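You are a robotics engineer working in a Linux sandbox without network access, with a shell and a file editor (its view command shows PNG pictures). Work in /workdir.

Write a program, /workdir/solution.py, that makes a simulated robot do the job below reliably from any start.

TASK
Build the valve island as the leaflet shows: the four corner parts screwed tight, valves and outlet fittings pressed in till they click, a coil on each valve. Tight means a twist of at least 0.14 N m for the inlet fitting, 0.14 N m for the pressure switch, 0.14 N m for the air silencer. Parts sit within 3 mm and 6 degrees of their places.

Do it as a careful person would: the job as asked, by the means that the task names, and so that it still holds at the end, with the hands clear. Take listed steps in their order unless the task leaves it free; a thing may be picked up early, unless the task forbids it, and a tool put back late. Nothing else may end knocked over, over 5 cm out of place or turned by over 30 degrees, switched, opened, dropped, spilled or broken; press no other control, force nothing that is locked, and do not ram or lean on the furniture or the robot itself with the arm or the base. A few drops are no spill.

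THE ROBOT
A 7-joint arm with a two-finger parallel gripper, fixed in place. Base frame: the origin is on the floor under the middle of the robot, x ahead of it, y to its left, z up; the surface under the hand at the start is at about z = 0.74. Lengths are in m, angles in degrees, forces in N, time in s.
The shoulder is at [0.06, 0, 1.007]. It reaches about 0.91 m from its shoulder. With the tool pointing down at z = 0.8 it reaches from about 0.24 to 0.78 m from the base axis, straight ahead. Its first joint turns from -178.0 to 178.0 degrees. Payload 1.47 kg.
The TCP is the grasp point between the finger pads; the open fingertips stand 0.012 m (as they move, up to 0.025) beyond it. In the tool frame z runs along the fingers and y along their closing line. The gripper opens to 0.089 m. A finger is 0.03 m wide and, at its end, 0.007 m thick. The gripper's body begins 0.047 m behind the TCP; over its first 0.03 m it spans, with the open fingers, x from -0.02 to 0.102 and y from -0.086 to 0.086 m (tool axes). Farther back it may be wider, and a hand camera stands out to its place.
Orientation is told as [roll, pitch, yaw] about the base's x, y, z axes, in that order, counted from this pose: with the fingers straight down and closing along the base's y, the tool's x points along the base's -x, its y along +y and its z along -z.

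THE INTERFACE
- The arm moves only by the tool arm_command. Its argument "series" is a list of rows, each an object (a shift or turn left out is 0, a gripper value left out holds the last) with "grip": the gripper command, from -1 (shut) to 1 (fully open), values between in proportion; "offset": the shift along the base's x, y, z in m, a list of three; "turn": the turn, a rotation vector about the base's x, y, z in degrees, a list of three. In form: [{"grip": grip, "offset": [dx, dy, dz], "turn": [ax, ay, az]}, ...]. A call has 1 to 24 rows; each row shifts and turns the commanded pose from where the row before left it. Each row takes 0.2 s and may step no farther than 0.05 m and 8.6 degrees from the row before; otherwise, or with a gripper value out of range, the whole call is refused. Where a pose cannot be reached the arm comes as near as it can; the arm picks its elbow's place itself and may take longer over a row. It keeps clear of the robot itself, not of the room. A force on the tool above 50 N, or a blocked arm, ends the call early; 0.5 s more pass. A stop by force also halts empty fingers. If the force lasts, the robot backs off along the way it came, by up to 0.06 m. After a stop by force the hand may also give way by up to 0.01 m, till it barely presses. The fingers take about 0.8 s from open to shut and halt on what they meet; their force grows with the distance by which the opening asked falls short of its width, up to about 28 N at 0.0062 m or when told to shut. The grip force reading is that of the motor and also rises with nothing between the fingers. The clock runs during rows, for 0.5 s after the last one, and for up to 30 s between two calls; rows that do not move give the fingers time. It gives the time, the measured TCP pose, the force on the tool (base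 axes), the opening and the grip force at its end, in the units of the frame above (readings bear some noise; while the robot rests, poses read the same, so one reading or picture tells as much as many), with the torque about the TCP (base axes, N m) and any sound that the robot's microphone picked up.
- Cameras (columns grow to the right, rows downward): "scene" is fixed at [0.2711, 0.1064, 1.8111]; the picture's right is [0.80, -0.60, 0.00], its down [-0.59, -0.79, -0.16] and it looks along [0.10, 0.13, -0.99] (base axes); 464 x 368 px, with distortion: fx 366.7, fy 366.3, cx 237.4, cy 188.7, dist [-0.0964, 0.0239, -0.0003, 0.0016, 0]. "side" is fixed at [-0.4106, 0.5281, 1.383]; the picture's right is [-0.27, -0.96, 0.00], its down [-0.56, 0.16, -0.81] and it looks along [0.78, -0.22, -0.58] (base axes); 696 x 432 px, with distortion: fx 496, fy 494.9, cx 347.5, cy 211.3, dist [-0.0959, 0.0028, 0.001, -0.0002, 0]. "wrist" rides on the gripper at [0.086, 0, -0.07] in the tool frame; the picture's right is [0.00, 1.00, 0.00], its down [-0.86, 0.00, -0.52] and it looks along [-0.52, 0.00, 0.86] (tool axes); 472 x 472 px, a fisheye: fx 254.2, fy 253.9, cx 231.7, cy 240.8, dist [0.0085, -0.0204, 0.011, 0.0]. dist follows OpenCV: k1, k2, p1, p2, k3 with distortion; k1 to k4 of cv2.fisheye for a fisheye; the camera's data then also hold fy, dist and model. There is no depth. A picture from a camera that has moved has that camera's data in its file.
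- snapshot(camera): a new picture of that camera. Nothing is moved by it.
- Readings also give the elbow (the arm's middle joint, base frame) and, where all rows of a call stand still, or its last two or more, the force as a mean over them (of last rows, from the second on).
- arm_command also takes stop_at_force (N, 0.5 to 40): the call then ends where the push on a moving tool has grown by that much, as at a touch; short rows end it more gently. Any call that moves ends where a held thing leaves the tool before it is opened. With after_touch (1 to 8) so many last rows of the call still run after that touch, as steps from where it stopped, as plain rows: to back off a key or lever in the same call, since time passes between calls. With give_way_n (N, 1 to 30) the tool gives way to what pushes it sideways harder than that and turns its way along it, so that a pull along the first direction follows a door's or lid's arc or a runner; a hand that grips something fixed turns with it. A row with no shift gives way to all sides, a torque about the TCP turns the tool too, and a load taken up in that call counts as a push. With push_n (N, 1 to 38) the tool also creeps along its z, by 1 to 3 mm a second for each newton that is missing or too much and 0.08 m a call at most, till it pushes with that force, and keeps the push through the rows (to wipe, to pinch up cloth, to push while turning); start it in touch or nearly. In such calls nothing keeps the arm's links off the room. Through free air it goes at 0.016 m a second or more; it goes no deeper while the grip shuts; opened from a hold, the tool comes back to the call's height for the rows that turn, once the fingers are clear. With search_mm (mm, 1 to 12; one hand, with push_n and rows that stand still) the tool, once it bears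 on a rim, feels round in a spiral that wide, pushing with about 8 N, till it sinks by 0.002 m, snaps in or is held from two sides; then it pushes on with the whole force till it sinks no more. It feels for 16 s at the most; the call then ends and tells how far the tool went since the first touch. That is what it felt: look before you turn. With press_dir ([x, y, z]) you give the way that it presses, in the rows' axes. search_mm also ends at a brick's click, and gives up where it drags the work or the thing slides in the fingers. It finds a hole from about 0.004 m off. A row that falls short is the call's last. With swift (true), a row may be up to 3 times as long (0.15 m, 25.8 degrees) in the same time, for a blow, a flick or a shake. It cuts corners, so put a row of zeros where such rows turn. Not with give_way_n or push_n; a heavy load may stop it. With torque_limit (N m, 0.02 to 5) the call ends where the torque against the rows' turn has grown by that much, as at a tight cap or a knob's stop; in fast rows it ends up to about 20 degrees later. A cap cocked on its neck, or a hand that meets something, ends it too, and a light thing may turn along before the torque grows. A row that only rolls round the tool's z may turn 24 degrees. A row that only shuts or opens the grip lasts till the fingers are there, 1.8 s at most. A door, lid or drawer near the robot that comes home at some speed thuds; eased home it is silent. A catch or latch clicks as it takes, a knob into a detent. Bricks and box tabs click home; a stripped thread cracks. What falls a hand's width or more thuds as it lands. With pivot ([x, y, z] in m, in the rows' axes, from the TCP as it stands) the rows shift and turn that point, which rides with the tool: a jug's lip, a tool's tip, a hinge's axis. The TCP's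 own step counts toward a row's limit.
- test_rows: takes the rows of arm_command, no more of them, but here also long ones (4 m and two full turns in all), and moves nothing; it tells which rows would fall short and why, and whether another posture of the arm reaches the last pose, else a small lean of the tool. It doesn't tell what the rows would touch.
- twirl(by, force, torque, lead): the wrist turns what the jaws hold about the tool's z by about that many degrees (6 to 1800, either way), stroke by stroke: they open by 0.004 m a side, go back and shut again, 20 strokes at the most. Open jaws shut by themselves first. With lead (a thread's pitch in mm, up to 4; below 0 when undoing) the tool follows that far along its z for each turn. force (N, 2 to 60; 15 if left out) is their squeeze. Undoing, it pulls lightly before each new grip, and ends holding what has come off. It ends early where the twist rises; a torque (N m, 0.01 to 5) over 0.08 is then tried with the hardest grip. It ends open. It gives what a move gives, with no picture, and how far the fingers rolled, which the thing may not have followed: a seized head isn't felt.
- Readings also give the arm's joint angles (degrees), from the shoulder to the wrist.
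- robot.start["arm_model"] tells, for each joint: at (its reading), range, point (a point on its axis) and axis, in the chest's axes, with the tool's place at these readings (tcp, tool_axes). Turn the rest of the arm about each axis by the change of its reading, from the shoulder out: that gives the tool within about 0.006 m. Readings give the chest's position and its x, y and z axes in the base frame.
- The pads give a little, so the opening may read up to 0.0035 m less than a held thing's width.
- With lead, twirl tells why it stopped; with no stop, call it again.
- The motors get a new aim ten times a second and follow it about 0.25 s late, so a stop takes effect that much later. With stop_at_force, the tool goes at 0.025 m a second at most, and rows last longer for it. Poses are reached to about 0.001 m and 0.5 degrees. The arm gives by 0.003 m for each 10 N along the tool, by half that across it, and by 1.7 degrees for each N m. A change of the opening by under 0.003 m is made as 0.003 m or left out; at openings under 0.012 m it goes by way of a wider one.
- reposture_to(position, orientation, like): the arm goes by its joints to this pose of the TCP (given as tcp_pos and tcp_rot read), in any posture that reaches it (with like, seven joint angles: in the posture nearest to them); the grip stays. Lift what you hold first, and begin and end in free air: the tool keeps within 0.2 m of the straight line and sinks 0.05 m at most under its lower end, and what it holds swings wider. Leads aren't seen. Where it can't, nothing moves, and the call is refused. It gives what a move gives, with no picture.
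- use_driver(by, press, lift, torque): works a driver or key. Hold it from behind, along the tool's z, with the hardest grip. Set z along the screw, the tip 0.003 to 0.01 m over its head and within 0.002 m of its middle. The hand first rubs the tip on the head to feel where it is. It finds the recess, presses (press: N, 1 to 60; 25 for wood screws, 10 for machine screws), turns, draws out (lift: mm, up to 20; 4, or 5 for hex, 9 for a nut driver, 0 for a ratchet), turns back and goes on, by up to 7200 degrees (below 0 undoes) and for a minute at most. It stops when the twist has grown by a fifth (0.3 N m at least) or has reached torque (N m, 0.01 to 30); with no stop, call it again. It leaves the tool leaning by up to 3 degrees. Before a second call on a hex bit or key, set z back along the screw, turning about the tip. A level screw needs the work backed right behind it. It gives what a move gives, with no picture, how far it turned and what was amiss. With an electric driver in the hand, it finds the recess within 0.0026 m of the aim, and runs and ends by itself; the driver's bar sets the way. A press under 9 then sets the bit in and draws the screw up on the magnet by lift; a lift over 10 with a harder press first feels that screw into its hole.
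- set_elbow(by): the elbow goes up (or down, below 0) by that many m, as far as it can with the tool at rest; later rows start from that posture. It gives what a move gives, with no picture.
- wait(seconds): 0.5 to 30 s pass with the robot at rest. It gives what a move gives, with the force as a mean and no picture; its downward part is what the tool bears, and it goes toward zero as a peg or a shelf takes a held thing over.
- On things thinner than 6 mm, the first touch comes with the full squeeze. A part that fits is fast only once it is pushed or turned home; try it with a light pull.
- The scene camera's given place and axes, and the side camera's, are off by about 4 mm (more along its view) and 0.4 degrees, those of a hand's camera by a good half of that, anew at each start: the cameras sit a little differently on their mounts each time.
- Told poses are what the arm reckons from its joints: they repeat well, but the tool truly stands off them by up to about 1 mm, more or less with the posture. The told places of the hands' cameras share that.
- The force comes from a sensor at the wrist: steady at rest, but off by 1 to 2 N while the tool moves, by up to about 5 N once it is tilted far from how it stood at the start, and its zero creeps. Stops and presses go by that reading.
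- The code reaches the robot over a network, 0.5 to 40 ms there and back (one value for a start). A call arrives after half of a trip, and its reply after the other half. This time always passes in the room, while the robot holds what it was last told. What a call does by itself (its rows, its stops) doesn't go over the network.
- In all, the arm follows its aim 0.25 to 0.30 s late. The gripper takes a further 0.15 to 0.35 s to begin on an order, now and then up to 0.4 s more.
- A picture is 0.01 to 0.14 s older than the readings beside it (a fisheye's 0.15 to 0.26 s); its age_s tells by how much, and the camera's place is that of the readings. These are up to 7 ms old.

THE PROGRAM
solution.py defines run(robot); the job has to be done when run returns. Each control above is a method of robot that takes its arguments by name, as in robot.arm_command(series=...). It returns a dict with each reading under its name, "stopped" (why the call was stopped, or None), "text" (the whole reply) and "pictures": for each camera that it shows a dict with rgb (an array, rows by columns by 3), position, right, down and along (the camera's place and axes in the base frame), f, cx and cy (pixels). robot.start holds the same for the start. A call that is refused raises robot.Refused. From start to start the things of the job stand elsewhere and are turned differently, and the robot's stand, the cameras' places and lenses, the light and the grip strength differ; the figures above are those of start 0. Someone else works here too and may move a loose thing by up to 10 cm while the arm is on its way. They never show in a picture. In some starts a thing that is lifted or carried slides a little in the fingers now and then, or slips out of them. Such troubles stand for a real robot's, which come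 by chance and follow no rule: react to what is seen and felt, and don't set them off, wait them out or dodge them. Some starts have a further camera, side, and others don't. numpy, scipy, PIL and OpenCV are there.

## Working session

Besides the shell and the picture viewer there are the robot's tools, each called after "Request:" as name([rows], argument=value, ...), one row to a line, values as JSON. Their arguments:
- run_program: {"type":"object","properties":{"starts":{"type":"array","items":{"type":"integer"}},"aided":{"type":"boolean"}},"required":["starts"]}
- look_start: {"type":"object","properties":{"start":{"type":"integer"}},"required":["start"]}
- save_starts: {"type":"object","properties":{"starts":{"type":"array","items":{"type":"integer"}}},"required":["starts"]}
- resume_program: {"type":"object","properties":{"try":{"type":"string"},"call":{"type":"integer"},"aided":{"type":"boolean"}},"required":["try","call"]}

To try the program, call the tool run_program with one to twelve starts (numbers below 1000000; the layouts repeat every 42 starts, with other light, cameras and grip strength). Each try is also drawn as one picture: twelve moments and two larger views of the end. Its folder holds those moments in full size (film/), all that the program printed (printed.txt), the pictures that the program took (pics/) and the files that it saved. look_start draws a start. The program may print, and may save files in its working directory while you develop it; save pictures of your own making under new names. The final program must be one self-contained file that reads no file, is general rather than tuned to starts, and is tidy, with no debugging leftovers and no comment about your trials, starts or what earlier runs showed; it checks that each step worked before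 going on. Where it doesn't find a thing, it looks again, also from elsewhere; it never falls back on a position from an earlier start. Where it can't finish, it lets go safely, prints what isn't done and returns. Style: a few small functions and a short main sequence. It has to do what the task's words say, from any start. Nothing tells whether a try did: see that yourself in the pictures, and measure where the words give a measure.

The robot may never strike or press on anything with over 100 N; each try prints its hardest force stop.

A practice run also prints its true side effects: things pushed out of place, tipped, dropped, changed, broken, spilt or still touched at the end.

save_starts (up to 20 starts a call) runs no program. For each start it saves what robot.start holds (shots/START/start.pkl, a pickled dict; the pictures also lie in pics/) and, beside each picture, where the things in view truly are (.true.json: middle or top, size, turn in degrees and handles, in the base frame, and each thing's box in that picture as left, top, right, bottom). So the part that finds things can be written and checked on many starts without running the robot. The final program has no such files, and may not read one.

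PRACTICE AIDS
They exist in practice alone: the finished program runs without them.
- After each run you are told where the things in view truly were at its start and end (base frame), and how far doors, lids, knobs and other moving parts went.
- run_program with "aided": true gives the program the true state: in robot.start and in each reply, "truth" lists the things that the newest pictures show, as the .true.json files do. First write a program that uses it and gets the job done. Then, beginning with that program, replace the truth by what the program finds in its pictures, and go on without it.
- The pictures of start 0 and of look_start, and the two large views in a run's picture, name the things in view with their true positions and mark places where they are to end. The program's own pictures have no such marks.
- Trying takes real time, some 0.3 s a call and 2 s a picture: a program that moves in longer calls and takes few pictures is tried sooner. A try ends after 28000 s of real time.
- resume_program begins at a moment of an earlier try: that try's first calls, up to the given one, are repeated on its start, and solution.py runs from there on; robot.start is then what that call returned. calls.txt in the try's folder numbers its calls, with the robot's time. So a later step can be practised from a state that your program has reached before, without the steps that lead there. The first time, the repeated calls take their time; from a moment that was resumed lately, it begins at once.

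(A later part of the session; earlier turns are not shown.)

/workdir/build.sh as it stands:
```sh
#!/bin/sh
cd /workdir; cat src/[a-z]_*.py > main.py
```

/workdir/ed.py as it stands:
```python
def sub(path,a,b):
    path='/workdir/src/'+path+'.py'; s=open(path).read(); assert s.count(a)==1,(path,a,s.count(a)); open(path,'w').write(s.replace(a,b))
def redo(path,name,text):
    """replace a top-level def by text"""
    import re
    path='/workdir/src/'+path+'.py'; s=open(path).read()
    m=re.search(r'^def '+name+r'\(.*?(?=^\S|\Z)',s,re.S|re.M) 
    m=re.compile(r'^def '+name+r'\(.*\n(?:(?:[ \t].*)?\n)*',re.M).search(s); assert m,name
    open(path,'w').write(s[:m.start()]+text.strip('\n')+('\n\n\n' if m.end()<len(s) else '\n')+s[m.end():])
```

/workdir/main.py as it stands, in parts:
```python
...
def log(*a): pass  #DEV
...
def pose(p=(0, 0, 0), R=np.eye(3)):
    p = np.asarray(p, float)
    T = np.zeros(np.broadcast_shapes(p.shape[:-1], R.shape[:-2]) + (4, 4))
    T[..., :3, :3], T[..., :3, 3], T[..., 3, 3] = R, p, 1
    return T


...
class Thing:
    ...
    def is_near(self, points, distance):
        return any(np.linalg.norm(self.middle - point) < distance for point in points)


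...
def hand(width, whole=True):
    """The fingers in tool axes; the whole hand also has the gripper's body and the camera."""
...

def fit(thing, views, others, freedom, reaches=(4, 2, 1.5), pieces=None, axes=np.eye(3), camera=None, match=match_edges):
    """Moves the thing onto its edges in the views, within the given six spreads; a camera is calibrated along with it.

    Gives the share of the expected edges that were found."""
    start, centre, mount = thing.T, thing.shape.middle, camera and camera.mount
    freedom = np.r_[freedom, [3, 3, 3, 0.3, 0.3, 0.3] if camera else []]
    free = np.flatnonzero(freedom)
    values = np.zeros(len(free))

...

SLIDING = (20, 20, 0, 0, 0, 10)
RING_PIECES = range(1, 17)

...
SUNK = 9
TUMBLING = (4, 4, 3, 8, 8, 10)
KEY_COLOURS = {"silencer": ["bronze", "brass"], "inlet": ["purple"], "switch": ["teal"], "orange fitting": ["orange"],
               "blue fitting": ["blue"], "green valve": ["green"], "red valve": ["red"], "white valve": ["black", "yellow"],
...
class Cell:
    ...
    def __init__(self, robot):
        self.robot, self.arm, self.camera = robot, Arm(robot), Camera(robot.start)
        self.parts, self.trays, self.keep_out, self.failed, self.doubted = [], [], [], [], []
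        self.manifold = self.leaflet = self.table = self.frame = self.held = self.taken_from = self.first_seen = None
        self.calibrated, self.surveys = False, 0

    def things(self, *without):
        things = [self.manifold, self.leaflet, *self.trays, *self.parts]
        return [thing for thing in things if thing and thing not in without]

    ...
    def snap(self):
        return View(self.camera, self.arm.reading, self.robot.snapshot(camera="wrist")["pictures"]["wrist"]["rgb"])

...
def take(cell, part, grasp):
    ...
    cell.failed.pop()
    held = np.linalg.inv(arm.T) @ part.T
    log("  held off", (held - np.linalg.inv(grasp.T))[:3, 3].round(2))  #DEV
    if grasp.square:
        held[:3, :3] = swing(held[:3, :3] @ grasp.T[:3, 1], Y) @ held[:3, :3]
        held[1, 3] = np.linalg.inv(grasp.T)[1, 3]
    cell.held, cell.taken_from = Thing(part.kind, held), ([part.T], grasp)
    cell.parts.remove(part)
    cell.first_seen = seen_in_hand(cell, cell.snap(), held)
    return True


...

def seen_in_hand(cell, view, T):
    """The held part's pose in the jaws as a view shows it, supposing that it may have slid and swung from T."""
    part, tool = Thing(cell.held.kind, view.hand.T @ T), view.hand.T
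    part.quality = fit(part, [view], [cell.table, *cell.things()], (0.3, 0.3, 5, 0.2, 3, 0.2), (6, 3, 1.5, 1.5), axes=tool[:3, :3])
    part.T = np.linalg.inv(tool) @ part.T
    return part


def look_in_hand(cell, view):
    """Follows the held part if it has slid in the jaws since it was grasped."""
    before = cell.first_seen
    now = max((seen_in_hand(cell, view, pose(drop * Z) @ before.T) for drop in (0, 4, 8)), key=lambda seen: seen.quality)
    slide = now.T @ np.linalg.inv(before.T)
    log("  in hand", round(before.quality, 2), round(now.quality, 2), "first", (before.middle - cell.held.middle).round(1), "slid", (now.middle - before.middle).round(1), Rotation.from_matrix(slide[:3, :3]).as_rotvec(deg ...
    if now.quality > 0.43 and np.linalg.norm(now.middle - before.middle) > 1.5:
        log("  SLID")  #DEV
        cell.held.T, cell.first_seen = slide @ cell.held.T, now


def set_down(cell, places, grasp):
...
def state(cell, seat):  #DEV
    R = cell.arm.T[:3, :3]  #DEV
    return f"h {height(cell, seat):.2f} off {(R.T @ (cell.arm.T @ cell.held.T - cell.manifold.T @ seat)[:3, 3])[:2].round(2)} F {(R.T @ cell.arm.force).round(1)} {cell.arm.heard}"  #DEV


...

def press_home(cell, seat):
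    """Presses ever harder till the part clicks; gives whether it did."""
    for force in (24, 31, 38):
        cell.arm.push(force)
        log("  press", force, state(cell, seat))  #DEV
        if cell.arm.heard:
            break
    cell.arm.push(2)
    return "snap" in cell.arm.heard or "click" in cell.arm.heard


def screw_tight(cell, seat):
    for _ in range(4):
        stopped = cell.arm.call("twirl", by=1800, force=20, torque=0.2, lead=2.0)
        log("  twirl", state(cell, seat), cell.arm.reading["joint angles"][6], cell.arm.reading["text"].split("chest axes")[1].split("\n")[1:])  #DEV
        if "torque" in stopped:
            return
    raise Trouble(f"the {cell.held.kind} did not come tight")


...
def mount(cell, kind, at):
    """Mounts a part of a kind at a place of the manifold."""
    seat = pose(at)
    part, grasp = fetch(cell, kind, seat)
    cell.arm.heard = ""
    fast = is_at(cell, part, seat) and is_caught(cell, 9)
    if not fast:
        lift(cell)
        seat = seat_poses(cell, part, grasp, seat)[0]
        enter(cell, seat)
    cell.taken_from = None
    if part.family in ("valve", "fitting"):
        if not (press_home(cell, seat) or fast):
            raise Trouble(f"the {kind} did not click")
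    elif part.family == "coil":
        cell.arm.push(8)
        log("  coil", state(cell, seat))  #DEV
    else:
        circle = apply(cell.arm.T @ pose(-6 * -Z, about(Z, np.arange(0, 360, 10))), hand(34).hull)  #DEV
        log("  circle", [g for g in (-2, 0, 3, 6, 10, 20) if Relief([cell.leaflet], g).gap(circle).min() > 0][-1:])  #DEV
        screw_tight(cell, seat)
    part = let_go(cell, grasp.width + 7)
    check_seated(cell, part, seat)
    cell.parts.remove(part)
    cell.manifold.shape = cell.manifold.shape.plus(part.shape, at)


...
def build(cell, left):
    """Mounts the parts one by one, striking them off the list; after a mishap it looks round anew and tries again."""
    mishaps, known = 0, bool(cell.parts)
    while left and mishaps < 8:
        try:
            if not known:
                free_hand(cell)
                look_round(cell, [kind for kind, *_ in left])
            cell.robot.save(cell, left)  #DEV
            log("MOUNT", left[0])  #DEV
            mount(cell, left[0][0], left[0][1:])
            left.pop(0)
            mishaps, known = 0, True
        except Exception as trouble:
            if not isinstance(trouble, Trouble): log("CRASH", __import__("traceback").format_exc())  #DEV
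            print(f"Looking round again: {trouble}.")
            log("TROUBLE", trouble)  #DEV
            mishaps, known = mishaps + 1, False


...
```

View /workdir/v/a.png

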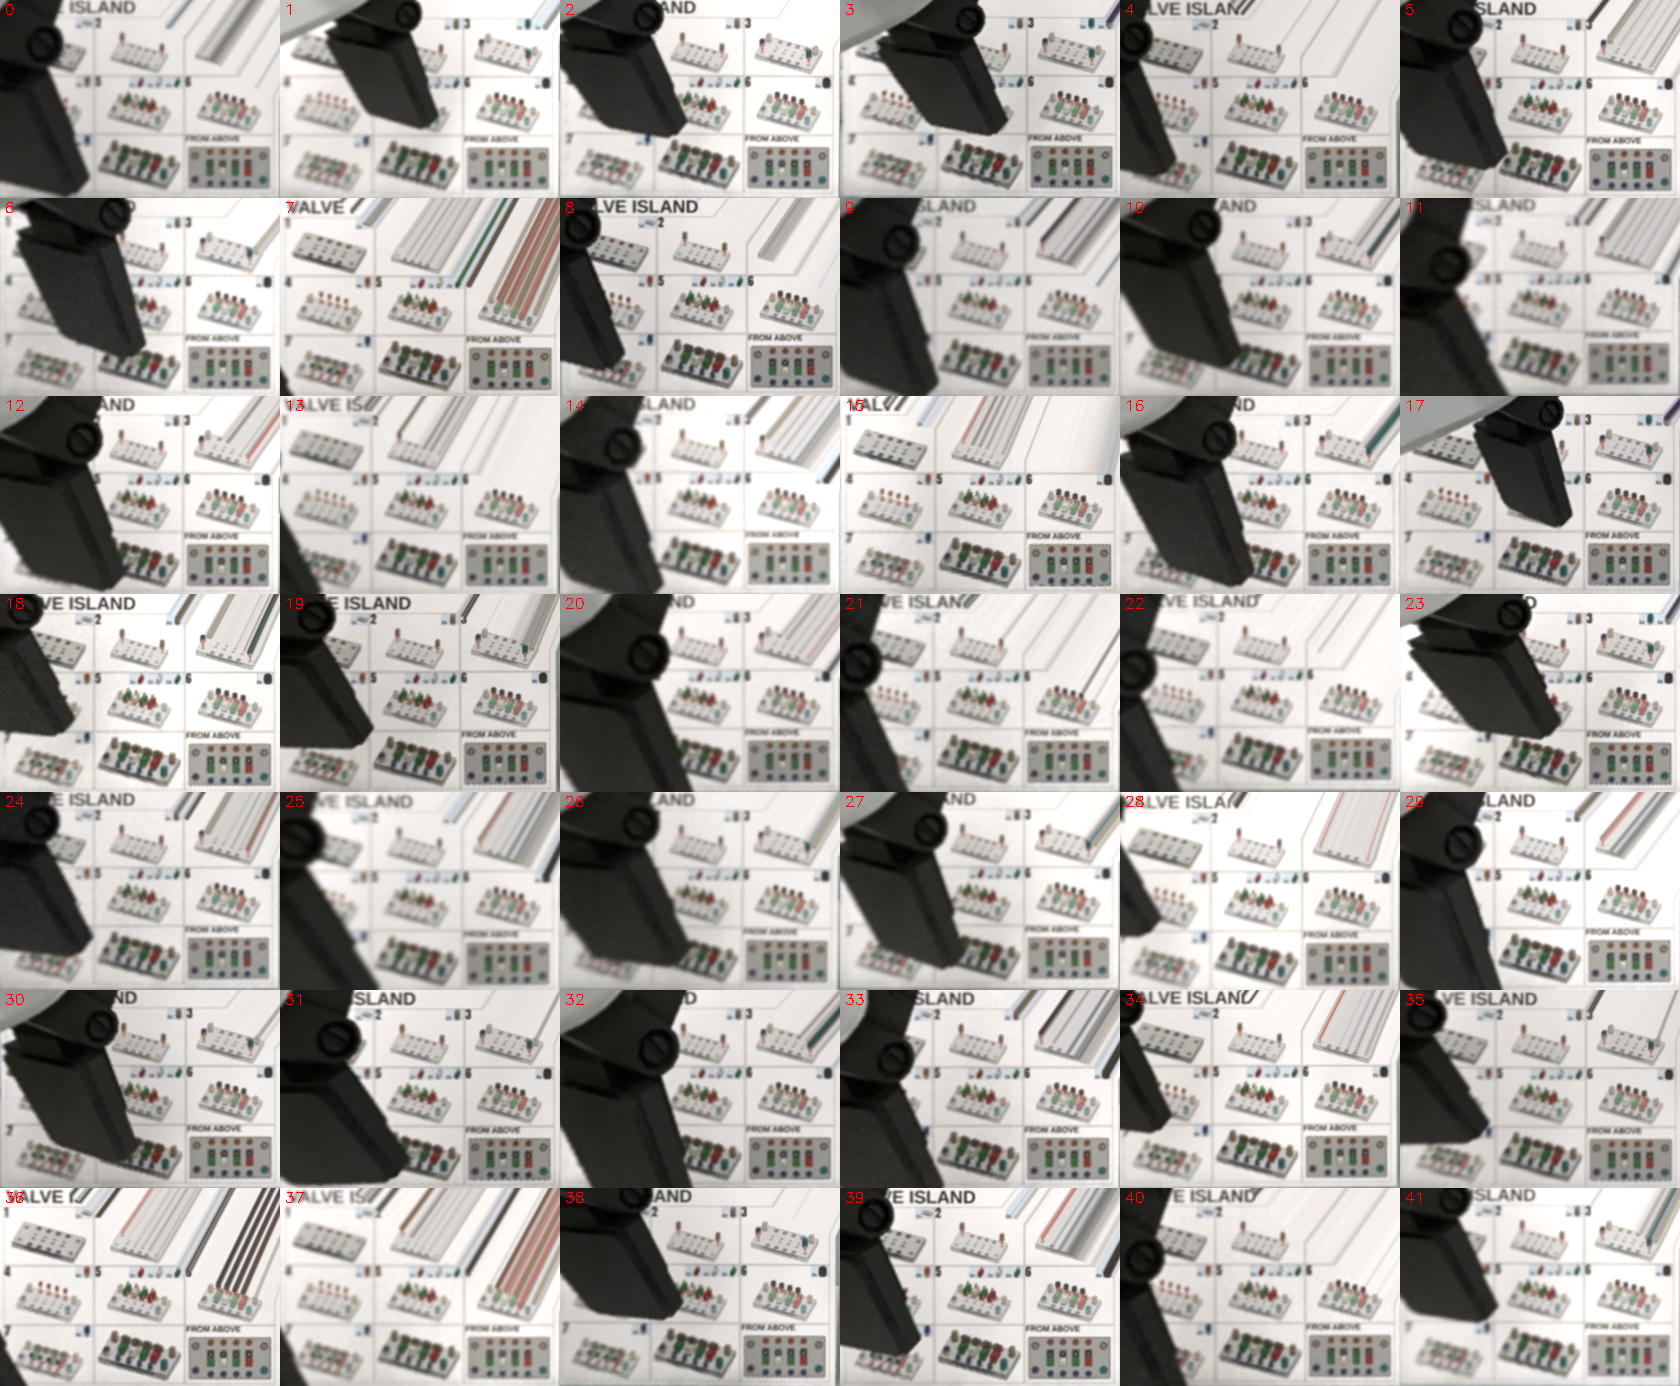

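```bash
cd /workdir; which black ruff yapf autopep8 pyflakes flake8; python3 - <<'E'
from ed import *
redo('g_job','seen_in_hand','''
def seen_in_hand(cell, view, T):
    """The held part in tool axes as a view shows it, having perhaps slid and swung from T, and how well that fits."""
    tool = view.hand.T
    part = Thing(cell.held.kind, tool @ T)
    quality = fit(part, [view], [cell.table, *cell.things()], SLIPPING, (6, 3, 1.5, 1.5), axes=tool[:3, :3])
    return Thing(part.kind, np.linalg.inv(tool) @ part.T), quality
''')
redo('g_job','look_in_hand','''
def look_in_hand(cell, view):
    """Follows the held part if it has slid in the jaws since it was last seen."""
    before = cell.last_seen
    options = [seen_in_hand(cell, view, pose(drop * Z) @ before.T) for drop in (0, 4, 8)]
    now, quality = max(options, key=lambda option: option[1])
    log("  in hand", round(quality, 2), "slid", (now.middle - before.middle).round(1))  #DEV
    if quality > 0.43 and not now.is_near([before.middle], 1.5):
        log("  SLID")  #DEV
        cell.held.T, cell.last_seen = now.T @ np.linalg.inv(before.T) @ cell.held.T, now
''')
sub('g_job','cell.first_seen = seen_in_hand(cell, cell.snap(), held)','cell.last_seen, _ = seen_in_hand(cell, cell.snap(), held)')
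sub('e_world','self.first_seen','self.last_seen')
sub('c_find','TUMBLING = (4, 4, 3, 8, 8, 10)\n','')
sub('b_view','SLIDING = (20, 20, 0, 0, 0, 10)\n','')
sub('b_view','''def fit(thing, views''','''# How far a fit may shift and turn a thing: a slab on the table, a loose part, a part in the jaws.
SLIDING, TUMBLING, SLIPPING = (20, 20, 0, 0, 0, 10), (4, 4, 3, 8, 8, 10), (0.3, 0.3, 5, 0.2, 3, 0.2)


def fit(thing, views''')
sub('g_job','def press_home(cell, seat):','def press_home(cell):')
sub('g_job','press_home(cell, seat) or','press_home(cell) or')
sub('g_job','def screw_tight(cell, seat):\n','def screw_tight(cell):\n    """Turns the part on till the twist is well over the 0.14 N m asked for."""\n')
sub('g_job','        screw_tight(cell, seat)','        screw_tight(cell)')
sub('g_job','force, state(cell, seat))','force, state(cell, cell.seat))')
sub('g_job','"  twirl", state(cell, seat)','"  twirl", state(cell, cell.seat)')
sub('g_job','    cell.taken_from = None\n','    cell.taken_from = None\n    cell.seat = seat  #DEV\n')
sub('g_job','''    mishaps, known = 0, bool(cell.parts)
''','''    mishaps, known = 0, False
    known = bool(cell.parts)  #DEV
''')
E
./build.sh; grep -v "#DEV" main.py | awk 'length>120' | wc -l; grep -v "#DEV" main.py | awk 'length>130' | wc -l; grep -v "#DEV" main.py | wc -l; for f in src/*.py; do grep -v "#DEV" $f | awk -v f=$f 'length>120 {print substr(f,5,1) ":" $0}'; done
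```

```text
64
15
1638
a:    "table": (0.55, 0.585, 0.575, 0.26, 0.025), "white": (0.92, 0.92, 0.92, 0.18, 0.025), "plate": (0.85, 0.85, 0.88, 0.25, 0.03),
a:    "steel": (0.68, 0.67, 0.64, 0.5, 0.04), "shade": (0.54, 0.53, 0.5, 0.2, 0.03), "black": (0.25, 0.25, 0.25, 0.4, 0.05), "orange": (0.9, 0.48, 0.25, 0.25, 0.07),
a:    "teal": (0.21, 0.5, 0.53, 0.3, 0.06), "purple": (0.48, 0.35, 0.63, 0.3, 0.05), "yellow": (0.93, 0.79, 0.28, 0.2, 0.08),
a:    "brass": (0.55, 0.42, 0.15, 0.35, 0.07), "bronze": (0.59, 0.49, 0.38, 0.35, 0.04), "copper": (0.56, 0.35, 0.19, 0.4, 0.07),
a:        moved = [(colour, z0 + at[2], z1 + at[2], size, x + at[0], y + at[1]) for colour, z0, z1, size, x, y in other.pieces]
a:                angle = np.arctan2(ray[1], ray[0]) + np.arccos(min(1, a / (np.hypot(*ray[:2]) + 1e-9))) * np.array([-1, 1])
a:                corners = a * np.c_[np.cos(angle), np.sin(angle), [0, 0]] if self.round[k] else grid([-a, a], [-b, b], [0])
a:    half, rod, colour = (np.concatenate([getattr(t.shape, name) for t in things]) for name in ("half", "round", "colour"))
a:    near = np.flatnonzero((np.arccos(np.clip(unit(centre) @ middle, -1, 1)) < cone + np.arcsin(np.minimum(size, 1))) | (size > 1))
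a:                 (colour, 15.5, 42.5, (11, 27)), ("steel", 42.5, 69, 4, 0, 12), ("yellow", 42.5, 43.4, 3, 0, -15), step=2.5)
a:            ("hand", -120, -73, (19, 25), -43, 0), ("hand", -125, -75, (22, 10), 52, 0), ("hand", -90, -46, (21, 20), 86, 0)]
b:    colour = thing.shape.lit(thing.T, apply(np.linalg.inv(thing.T), eye + pairs * np.minimum(depth, 9)[:, None]), colour)
b:    shift = steps[1:-1][best[1]] + np.clip((right - left)[best] / (4 * (2 * middle - left - right)[best] + 1e-9), -0.25, 0.25)
b:        found += [([x, y, 0], pixel, normal, float(on_ring > 0.8 and view.shows(pixels).mean() > 0.8)) for normal in np.eye(2)]
b:def fit(thing, views, others, freedom, reaches=(4, 2, 1.5), pieces=None, axes=np.eye(3), camera=None, match=match_edges):
b:    maps = np.array([cv2.GaussianBlur(cv2.dilate(cv2.medianBlur(m, 3), np.ones((5, 5))), (0, 0), 3) for m in likeness(view.rgb / view.camera.white)])
b:    """The manifold somewhere round the frame's origin, a bright slab whose rings and mounted parts fit, and its score."""
b:    poses, _ = climb(lambda T: outline(T) + 2 * colours(T), flat_poses("manifold", frame, span, span, np.arange(0, 360, 6)),
b:            found.append((thing, edges * right_way_round(thing, view) * (1 + outline(thing.T[None])[0] + 2 * colours(thing.T[None])[0])))
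c:               "blue fitting": ["blue"], "green valve": ["green"], "red valve": ["red"], "white valve": ["black", "yellow"],
c:                depth, _, colour = (a.reshape(self.depth[tile].shape) for a in cast([thing], self.view.eye, self.rays[tile].reshape(-1, 3)))
c:        """For each pose of a shape: the area for it less the area against it, the area that can tell, and the share in sight."""
c:        mask = (self.gain(NAMES.index(colour), PIXELS[..., 1], PIXELS[..., 0]) > 0.5) & (self.depth > 0) & (self.depth < 450)
c:    return np.vstack([yaws[:, 0] @ about(Y, 90), about(Y, [0, 180])]), (yaws @ about(Y, [30, 60, 120])).reshape(-1, 3, 3)
c:    """The resting pose near the given ones that explains the pictures best and, if better, a leaning one; with scores."""
c:    poses, scores = climb(score, resting[off <= max(2, off.min())], (3, 3, 0, 0, 0, 8), centre, keep=6, rounds=5, tries=20)
c:    for (least_colours, least_edges), (_, guess, near) in product([(0.25, 0.5), (0.25, 0.35), (0.1, 0.55), (0.25, 0.2)], options):
c:            refined[guess] = part, refine(part, [backdrop.view for backdrop in near], [*backdrops[0].things, *found], ground)
c:    T[2, 3] -= gap + (SUNK if T[2, 2] > 0.99 and T[2, 3] - gap > TABLE + SUNK and gap < -SUNK / 2 and part.kind != "coil" else 0)
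c:    neighbours = [apply(other.T, other.shape.hull[::3]) for other in things if other.family in GRIP_ZONE and np.linalg.norm(other.middle - part.middle) < 70]
c:    square, k = max((fit(rest, views, others, (4, 4, 0.3, 0.3, 0.3, 10), (4, 2, 1.5)), k) for k, rest in enumerate(rests))
d:        depth = np.concatenate([cast([thing], eye, row - eye)[0] for row in np.array_split(points, len(points) // 2000 + 1)])
d:        roll = np.degrees(Rotation.from_matrix(fine[1:, :3, :3] @ fine[:-1, :3, :3].transpose(0, 2, 1)).magnitude()).max()
d:        self.points, self.axes = (np.array(model["point"]) @ chest.T + origin) * 1000, unit(np.array(model["axis"]) @ chest.T)
d:        return q, np.where(fine, (excess ** 2).sum(1), np.inf), (joints[:, :, None] + 60 * directions(20)).reshape(len(q), -1, 3)
d:            if np.isfinite(strain[min(2, len(poses) - 1):]).all() and relief.gap(wrist).min() > 0 and poses[:, 2, 3].max() < 1150:
e:    return np.median(np.vstack([view.sample(p[view.shows(p)]) * view.camera.white for view, p in zip(views, pixels)]), 0)
e:        frame, views = pose(from_polar([azimuth, 460, 0, 0, 0, 0])[:3, 3], about(Z, azimuth - 90)), [overview(cell, azimuth)]
e:    trays = [find_slab("tray", views, frame, side * np.arange(170, 450, 14), span, yaws, [manifold, leaflet]) for side in (-1, 1)]
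e:    cell.manifold, cell.leaflet, cell.trays, cell.frame = manifold, leaflet, trays, pose(left * [1, 1, 0], swing(X, unit(right - left)))
e:    close = [cell.look(manifold.T[:3, 3] - about(Z, azimuth + yaw) @ X * 15, 180, azimuth + yaw) for yaw in (60, 180, 300)]
e:        fit(thing, views + close, cell.things(thing), (3, 3, 0, 0, 0, 1), (3, 1.5), RING_PIECES if thing is cell.manifold else None)
e:    cell.parts = find_parts(wanted, backdrops, cell.ground(), cell.table, [], lambda p: 0.5 if p.is_near(cell.doubted, 20) else 1)
f:GRIP_ZONE = {"fitting": (15, 30), "coil": (0, 22), "silencer": (19, 48), "switch": (21, 51), "inlet": (10, 38), "valve": (14, 42)}
f:    walls = [slab.T[:3, k] @ part.T[:3, :3] for slab in (cell.manifold, *cell.trays) for k in (0, 1) if slab.is_near([part.middle], 230)]
f:    return [(line, True) for line in square] + [(line, False) for line in level if np.abs(square @ line[:, None]).max() < 0.98]
f:    flip, tilt, slide = grid([0, 180], np.arange(-60, 61, 5 if square else 20), np.arange(-21, 22, 3 if square else 1.5)).T
f:        found = feasible(cell, part, [grasp for line in lines for margin in margins for grasp in grasps_along(part, *line, *margin)])
f:    return sorted((g._replace(cost=g.cost + c) for g, c in zip(found, costs) if c < np.inf), key=lambda grasp: grasp.cost)
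f:    cost = (np.abs(radius - 480) - 60).clip(0) / 150 + (80 - room).clip(0) / 40 + np.linalg.norm(spots - part.middle, axis=1) / 800
f:    """Poses in which the part, so grasped, can be let go at a height in an attitude (a rotation, free to yaw); best first."""
f:    poses = pose(spots[k.astype(int)] - R @ part.shape.middle * [1, 1, 0] + Z * (height - (part.shape.hull @ attitude[2]).min()), R)
f:        room = (apply(grasp.T, hand(round(grasp.opening)).hull) @ attitude[2]).min() - (part.shape.hull @ attitude[2]).min()
f:            ranked.append((grasp.cost + max(0, 4 - room) / 8 + max(0, lean - 55) / 40, grasp, attitude, max(0, 1.2 - room)))
f:    return best_move(cell, part, [g for g in options if g.square], lambda g: swing(min(upward, key=lambda up: up @ g.T[:3, 2]), Z))
f:        if min(costs.values(), default=np.inf) > easy and not any(np.allclose(T[:3, :3], places[j][:3, :3]) for j in costs):
f:    return grasp, easiest_first(cell, part, places, lambda: plan_standing_up(cell, part, grasps(cell, part, True))[0], 1.1)
g:    """Looks at the part from close by and grasps it. Gives False if it lies otherwise than the grasp was planned for."""
g:    """Carries the held part to the first of some poses on a tray or the table that can be reached and leaves it there."""
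g:SEATS = [("silencer", -113, 40, -SUNK), ("silencer", 113, 40, -SUNK), ("inlet", -113, -40, -SUNK), ("switch", 113, -40, -SUNK),
g:# By family: how high over its seat a part first touches, how high it stands at most once it is in, the push and the twist.
g:        parts = sorted((part for part in cell.parts if part.kind == kind), key=lambda p: (not is_at(cell, p, seat), -round(p.T[2, 2], 1)))
g:        distances = {other: min(np.linalg.norm(other.middle - p.middle) for p in parts) for other in cell.parts if other not in parts + cleared}
g:    for step in (lambda: lift(cell, 15), lambda: set_down(cell, *cell.taken_from), lambda: lower(cell, pose(-150 * Z) @ arm.aim, 3, 4)):which: no black in (/usr/local/sbin:/usr/local/bin:/usr/sbin:/usr/bin:/sbin:/bin)
which: no ruff in (/usr/local/sbin:/usr/local/bin:/usr/sbin:/usr/bin:/sbin:/bin)
which: no yapf in (/usr/local/sbin:/usr/local/bin:/usr/sbin:/usr/bin:/sbin:/bin)
which: no autopep8 in (/usr/local/sbin:/usr/local/bin:/usr/sbin:/usr/bin:/sbin:/bin)
which: no pyflakes in (/usr/local/sbin:/usr/local/bin:/usr/sbin:/usr/bin:/sbin:/bin)
which: no flake8 in (/usr/local/sbin:/usr/local/bin:/usr/sbin:/usr/bin:/sbin:/bin)
```

```bash
cd /workdir && cat build.sh mkdev.sh && wc -l src/*.py main.py solution.py && cat src/a_geo.py
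```

```text
#!/bin/sh
cd /workdir; cat src/[a-z]_*.py > main.py
#!/bin/sh
# self-contained solution with recording
cd /workdir; ./build.sh; { cat main.py rec.py; cat <<'F'
_run=run
def run(robot):
    global log
    robot=Rec(robot); f=open('log.txt','w'); t0=time.time()
    def log(*a): print(f'[{robot.n} {robot.t:.0f}]',*a,file=f,flush=True)
    Cell.__module__=Arm.__module__=Camera.__module__=Thing.__module__=Shape.__module__=Kinematics.__module__=Grasp.__module__='main'
    import sys,types; m=sys.modules['main']=types.ModuleType('main'); m.__dict__.update(globals())
    _run(robot); print('real',round(time.time()-t0),'cpu',round(time.process_time()))
F
} > solution.py
   257 src/a_geo.py
   251 src/b_view.py
   250 src/c_find.py
   201 src/d_arm.py
   152 src/e_world.py
   209 src/f_plan.py
   356 src/g_job.py
  1676 main.py
  1703 solution.py
  5055 total
"""Builds the valve island from wrist-camera pictures. Lengths are in mm, angles in degrees."""
from collections import namedtuple
from contextlib import suppress
from functools import cached_property, lru_cache
from itertools import product

import cv2
import numpy as np
from scipy.ndimage import map_coordinates
from scipy.spatial.transform import Rotation
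from scipy.stats import siegelslopes

def log(*a): pass  #DEV
# ---------------------------------------------------------------- geometry

X, Y, Z = np.eye(3)
FINGERS_DOWN = np.diag([-1.0, 1.0, -1.0])


def unit(v):
    return v / (np.linalg.norm(v, axis=-1, keepdims=True) + 1e-12)


def turn(vector):
    """Rotation matrices from rotation vectors in degrees."""
    vector = np.asarray(vector, float)
    flat = Rotation.from_rotvec(vector.reshape(-1, 3), degrees=True).as_matrix()
    return flat.reshape(vector.shape + (3,))


def about(axis, angle):
    return turn(np.multiply.outer(angle, axis))


def swing(a, b):
    """The shortest rotation that takes direction a to direction b."""
    axis = np.cross(a, b) + 1e-9 * np.cross(a, [0.6, 0.8, 0])
    angle = np.degrees(np.arccos(np.clip(np.sum(a * b, -1, keepdims=True), -1, 1)))
    return turn(axis / (np.linalg.norm(axis, axis=-1, keepdims=True) + 1e-30) * angle)


def pose(p=(0, 0, 0), R=np.eye(3)):
    p = np.asarray(p, float)
    T = np.zeros(np.broadcast_shapes(p.shape[:-1], R.shape[:-2]) + (4, 4))
    T[..., :3, :3], T[..., :3, 3], T[..., 3, 3] = R, p, 1
    return T


def apply(T, points):
    if T.ndim == 3 and points.ndim == 2:
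        rows = T[:, :3].reshape(-1, 4).astype(np.float32) @ np.c_[points, np.ones(len(points))].T.astype(np.float32)
        return rows.reshape(len(T), 3, len(points)).swapaxes(1, 2)
    return points @ np.swapaxes(T[..., :3, :3], -1, -2) + T[..., None, :3, 3]


def spot(T, point):
    return T[..., :3, :3] @ np.asarray(point, float) + T[..., :3, 3]


def grid(*axes):
    return np.stack(np.meshgrid(*axes, indexing="ij"), -1).reshape(-1, len(axes)).astype(float)


def spread(half, step):
    """Evenly spaced values that fill the range from -half to half."""
    n = max(1, round(2 * half / step))
    return ((np.arange(n) + 0.5) / n * 2 - 1) * half


def directions(n):
    z, angle = spread(1, 2 / n), np.arange(n) * 2.39996
    return np.c_[np.sqrt(1 - z * z) * np.cos(angle), np.sqrt(1 - z * z) * np.sin(angle), z]


# ---------------------------------------------------------------- shapes

# Colours as fractions of a tray's white, then how widely their brightness and their hue vary.
COLOURS = {
    "table": (0.55, 0.585, 0.575, 0.26, 0.025), "white": (0.92, 0.92, 0.92, 0.18, 0.025), "plate": (0.85, 0.85, 0.88, 0.25, 0.03),
    "steel": (0.68, 0.67, 0.64, 0.5, 0.04), "shade": (0.54, 0.53, 0.5, 0.2, 0.03), "black": (0.25, 0.25, 0.25, 0.4, 0.05), "orange": (0.9, 0.48, 0.25, 0.25, 0.07),
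    "blue": (0.26, 0.39, 0.7, 0.3, 0.07), "green": (0.27, 0.5, 0.3, 0.3, 0.06), "red": (0.72, 0.26, 0.24, 0.3, 0.06),
    "teal": (0.21, 0.5, 0.53, 0.3, 0.06), "purple": (0.48, 0.35, 0.63, 0.3, 0.05), "yellow": (0.93, 0.79, 0.28, 0.2, 0.08),
    "brass": (0.55, 0.42, 0.15, 0.35, 0.07), "bronze": (0.59, 0.49, 0.38, 0.35, 0.04), "copper": (0.56, 0.35, 0.19, 0.4, 0.07),
    "hand": (0.08, 0.08, 0.08, 0.4, 0.1),
}
NAMES = list(COLOURS)
NEUTRAL = _, WHITE, PLATE, STEEL, SHADE = list(range(5))
BLACK, HAND = NAMES.index("black"), NAMES.index("hand")
PALETTE, SHADING = np.hsplit(np.array(list(COLOURS.values())), [3])
SIGHTS = directions(300)


class Shape:
    """Rods and blocks along z. A piece is (colour, z0, z1, radius or half sides[, x, y])."""

    def __init__(self, *pieces, step=2.0):
        self.pieces = pieces = [(*piece, 0, 0)[:6] for piece in pieces]
        self.step = step
        self.colour = np.array([NAMES.index(p[0]) for p in pieces])
        self.round = np.array([np.isscalar(p[3]) for p in pieces])
        self.centre = np.array([(x, y, (z0 + z1) / 2) for _, z0, z1, _, x, y in pieces], float)
        self.half = np.array([(*np.broadcast_to(size, 2), (z1 - z0) / 2) for _, z0, z1, size, _, _ in pieces], float)

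    def __getstate__(self): return {k: v for k, v in self.__dict__.items() if k not in ("skin", "hull")}  #DEV
    def plus(self, other, at):
        """This shape with another one standing at a point of it."""
        moved = [(colour, z0 + at[2], z1 + at[2], size, x + at[0], y + at[1]) for colour, z0, z1, size, x, y in other.pieces]
        return Shape(*self.pieces, *moved, step=self.step)

    @cached_property
    def middle(self):
        volumes = self.half.prod(1)
        return volumes @ self.centre / volumes.sum()

    def rim(self, k, step):
        """Points and outward normals round the cross-section of a piece."""
        a, b, _ = self.half[k]
        if self.round[k]:
            normals = about(Z, spread(180, min(24, np.degrees(step / a)))) @ X
            return a * normals, normals
        ends, sides = grid(spread(a, step), [-b, b], [0]), grid([-a, a], spread(b, step), [0])
        return np.vstack([ends, sides]), np.vstack([np.sign(ends) * Y, np.sign(sides) * X])

    @cached_property
    def hull(self):
        """Points all over the outside, for collision checks."""
        found = []
        for k, (centre, (a, b, c)) in enumerate(zip(self.centre, self.half)):
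            step = max(self.step, min(a, b, c) / 1.5)
            rim, heights = self.rim(k, step)[0], np.linspace(-c, c, int(2 * c / step) + 2)
            if not self.round[k]:
                rim = np.vstack([rim, grid([-a, a], [-b, b], [0])])
            found += [centre + rim + z * Z for z in heights] + [centre + rim / 2 + z * Z for z in (-c, c)]
        return np.vstack(found)

    @cached_property
    def skin(self):
        """For each of the SIGHTS: evenly spread points that show from there, their colours and the area of each."""
        middle, thing = (self.hull.min(0) + self.hull.max(0)) / 2, Thing("", np.eye(4), self)
        radius, n = np.linalg.norm(self.hull - middle, axis=1).max(), np.arange(1500)
        disc = radius * np.sqrt(n / len(n))[:, None] * np.c_[np.cos(2.39996 * n), np.sin(2.39996 * n), 0 * n]
        points, colours, areas = [], [], []
        for sight in SIGHTS:
            eye = middle + 250 * sight
            rays = middle + disc @ swing(Z, sight).T - eye
            depth, piece, colour = cast([thing], eye, rays)
            hits = np.flatnonzero(piece >= 0)
            chosen = hits[np.argsort(colour[hits], kind="stable")][np.linspace(0, len(hits) - 1, 120).astype(int)]
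            points.append(eye + rays[chosen] * depth[chosen, None])
            colours.append(colour[chosen])
            areas.append(np.pi * radius ** 2 * len(hits) / len(n) / len(chosen))
        return np.array(points), np.array(colours), np.array(areas)

    def lit(self, T, points, colour):
        """The colours of points on the shape at pose T: a white block is in shade except where it faces up."""
        if SHADE not in self.colour:
            return colour
        block = (self.colour == SHADE).argmax()
        normals = np.trunc((points - self.centre[block]) / self.half[block] * 1.001)
        return np.where((colour == SHADE) & (np.sum(normals * T[..., None, 2, :3], -1) > 0.5), WHITE, colour)

    def edges(self, eye):
        """Points, tangents and piece numbers of all lines that may show as edges from the eye."""
        found = []
        for k, (centre, (a, b, c)) in enumerate(zip(self.centre, self.half)):
            points, normals = self.rim(k, self.step)
            found += [(centre + points + z * Z, np.cross(Z, normals), k) for z in ([c] if c < 0.5 else [-c, c])]
            if c >= 1:
                ray = eye - centre
                angle = np.arctan2(ray[1], ray[0]) + np.arccos(min(1, a / (np.hypot(*ray[:2]) + 1e-9))) * np.array([-1, 1])
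                corners = a * np.c_[np.cos(angle), np.sin(angle), [0, 0]] if self.round[k] else grid([-a, a], [-b, b], [0])
                points = (corners[:, None] + np.outer(spread(c, self.step), Z)).reshape(-1, 3)
                found.append((centre + points, 0 * points + Z, k))
        return (np.vstack([f[0] for f in found]), np.vstack([f[1] for f in found]),
                np.concatenate([np.full(len(f[0]), f[2]) for f in found]))


class Thing:
    def __init__(self, kind, T, shape=None):
        self.kind, self.T, self.shape = kind, T, shape or SHAPES[kind]
        self.family = kind.split(" ")[-1]

    @property
    def middle(self):
        return spot(self.T, self.shape.middle)

    def is_near(self, points, distance):
        return any(np.linalg.norm(self.middle - point) < distance for point in points)


def cast(things, eye, rays):
    """Follows rays to the first piece they meet: gives distance (in ray lengths), piece number and colour."""
    R = np.concatenate([np.repeat(t.T[None, :3, :3], len(t.shape.half), 0) for t in things])
    centre = np.concatenate([apply(t.T, t.shape.centre) for t in things]) - eye
    half, rod, colour = (np.concatenate([getattr(t.shape, name) for t in things]) for name in ("half", "round", "colour"))
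    middle = unit(rays.mean(0))
    cone = np.arccos(np.clip(unit(rays) @ middle, -1, 1)).max()
    size = np.linalg.norm(half, axis=1) / np.linalg.norm(centre, axis=1)
    near = np.flatnonzero((np.arccos(np.clip(unit(centre) @ middle, -1, 1)) < cone + np.arcsin(np.minimum(size, 1))) | (size > 1))
    near = np.union1d(near, [0])
    o, d, half = -(centre[near, None] @ R[near]), rays @ R[near] + 1e-9, half[near, None]
    enter, leave = -o / d - np.abs(half / d), -o / d + np.abs(half / d)
    a, b = d[..., 0] ** 2 + d[..., 1] ** 2, o[..., 0] * d[..., 0] + o[..., 1] * d[..., 1]
    square = b * b - a * (o[..., 0] ** 2 + o[..., 1] ** 2 - half[..., 0] ** 2)
    root = np.sign(square) * np.sqrt(np.abs(square))
    enter = np.maximum(enter[..., 2], np.where(rod[near, None], (-b - root) / a, enter[..., :2].max(-1)))
    leave = np.minimum(leave[..., 2], np.where(rod[near, None], (-b + root) / a, leave[..., :2].min(-1)))
    depth = np.where((enter < leave) & (enter > 0), enter, np.inf)
    first, depth = near[depth.argmin(0)], depth.min(0)
    return depth, np.where(depth < np.inf, first, -1), np.where(depth < np.inf, colour[first], 0)


def fitting(colour):
    return Shape(("steel", 0, 9, 5), ("steel", 9, 14, 7), (colour, 14, 29.3, 7))


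def valve(colour):
    return Shape(("black", 0, 9, 3.5, 0, 12), ("black", 0, 9, 5, 0, -12), ("black", 9, 15.5, (11, 27)),
                 (colour, 15.5, 42.5, (11, 27)), ("steel", 42.5, 69, 4, 0, 12), ("yellow", 42.5, 43.4, 3, 0, -15), step=2.5)


STATIONS = (-63, -21, 21, 63)
RINGS = [(colour, x, y) for colour, y in (("orange", 52), ("blue", -52)) for x in STATIONS]
SHAPES = {
    "silencer": Shape(("brass", 0, 9, 5), ("brass", 9, 17, 11.8), ("bronze", 17, 33, 10.6), ("bronze", 33, 49, 10.1)),
    "inlet": Shape(("steel", 0, 9, 5), ("steel", 9, 27, 12), ("steel", 27, 34.3, 10.8), ("purple", 34.3, 38.5, 10.4)),
    "switch": Shape(("steel", 0, 9, 5), ("steel", 9, 20, 12), ("teal", 20, 52, 12)),
    "orange fitting": fitting("orange"), "blue fitting": fitting("blue"),
    "green valve": valve("green"), "white valve": valve("shade"), "red valve": valve("red"),
    "coil": Shape(("black", 0, 8.7, 11.2), ("copper", 8.7, 13.3, 11.2), ("black", 13.3, 22, 11.2)),
    "manifold": Shape(("plate", -27, 0, (135, 68)), *[(colour, 0, 0.02, 9.6, x, y) for colour, x, y in RINGS],
                      *[("plate", 0, 0.04, 7.8, x, y) for _, x, y in RINGS], step=8),
    "tray": Shape(("white", -16, 0, (130, 140)), step=10),
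    "leaflet": Shape(("white", -3, 0, (210, 148.5), 0, 148.5), step=10),
}
TABLE = 740.0
RESTING = {"manifold": pose([0, 0, TABLE + 27]), "tray": pose([0, 0, TABLE + 16]),
           "leaflet": pose([0, 0, TABLE + 4], about(X, 60))}


def fingertip(width):
    """How far the fingertips stand beyond the TCP."""
    return np.sqrt(55.0 ** 2 - (width / 2 - 8.9) ** 2) - 30


@lru_cache(None)
def hand(width, whole=True):
    """The fingers in tool axes; the whole hand also has the gripper's body and the camera."""
    tip, inner = fingertip(width), width / 2
    finger = [(tip - 40, tip, 15.3, 0, 7), (tip - 40, tip - 11, 9, 7, 13), (tip - 47, tip - 34, 16, 0, 22),
              (tip - 57, tip - 47, 18, -4, 38), (-70, tip - 57, 18, -inner, min(53, 88 - inner))]
    fingers = [("hand", z0, z1, (half, (y1 - y0) / 2), 0, side * (inner + (y0 + y1) / 2))
               for z0, z1, half, y0, y1 in finger for side in (-1, 1)]
    body = [("hand", -100, -47, (31, 55), 5, 0), ("hand", -150, -100, (42, 57)), ("hand", -250, -150, 52),
            ("hand", -120, -73, (19, 25), -43, 0), ("hand", -125, -75, (22, 10), 52, 0), ("hand", -90, -46, (21, 20), 86, 0)]
    return Shape(*fingers, *(body if whole else []), step=3)
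```

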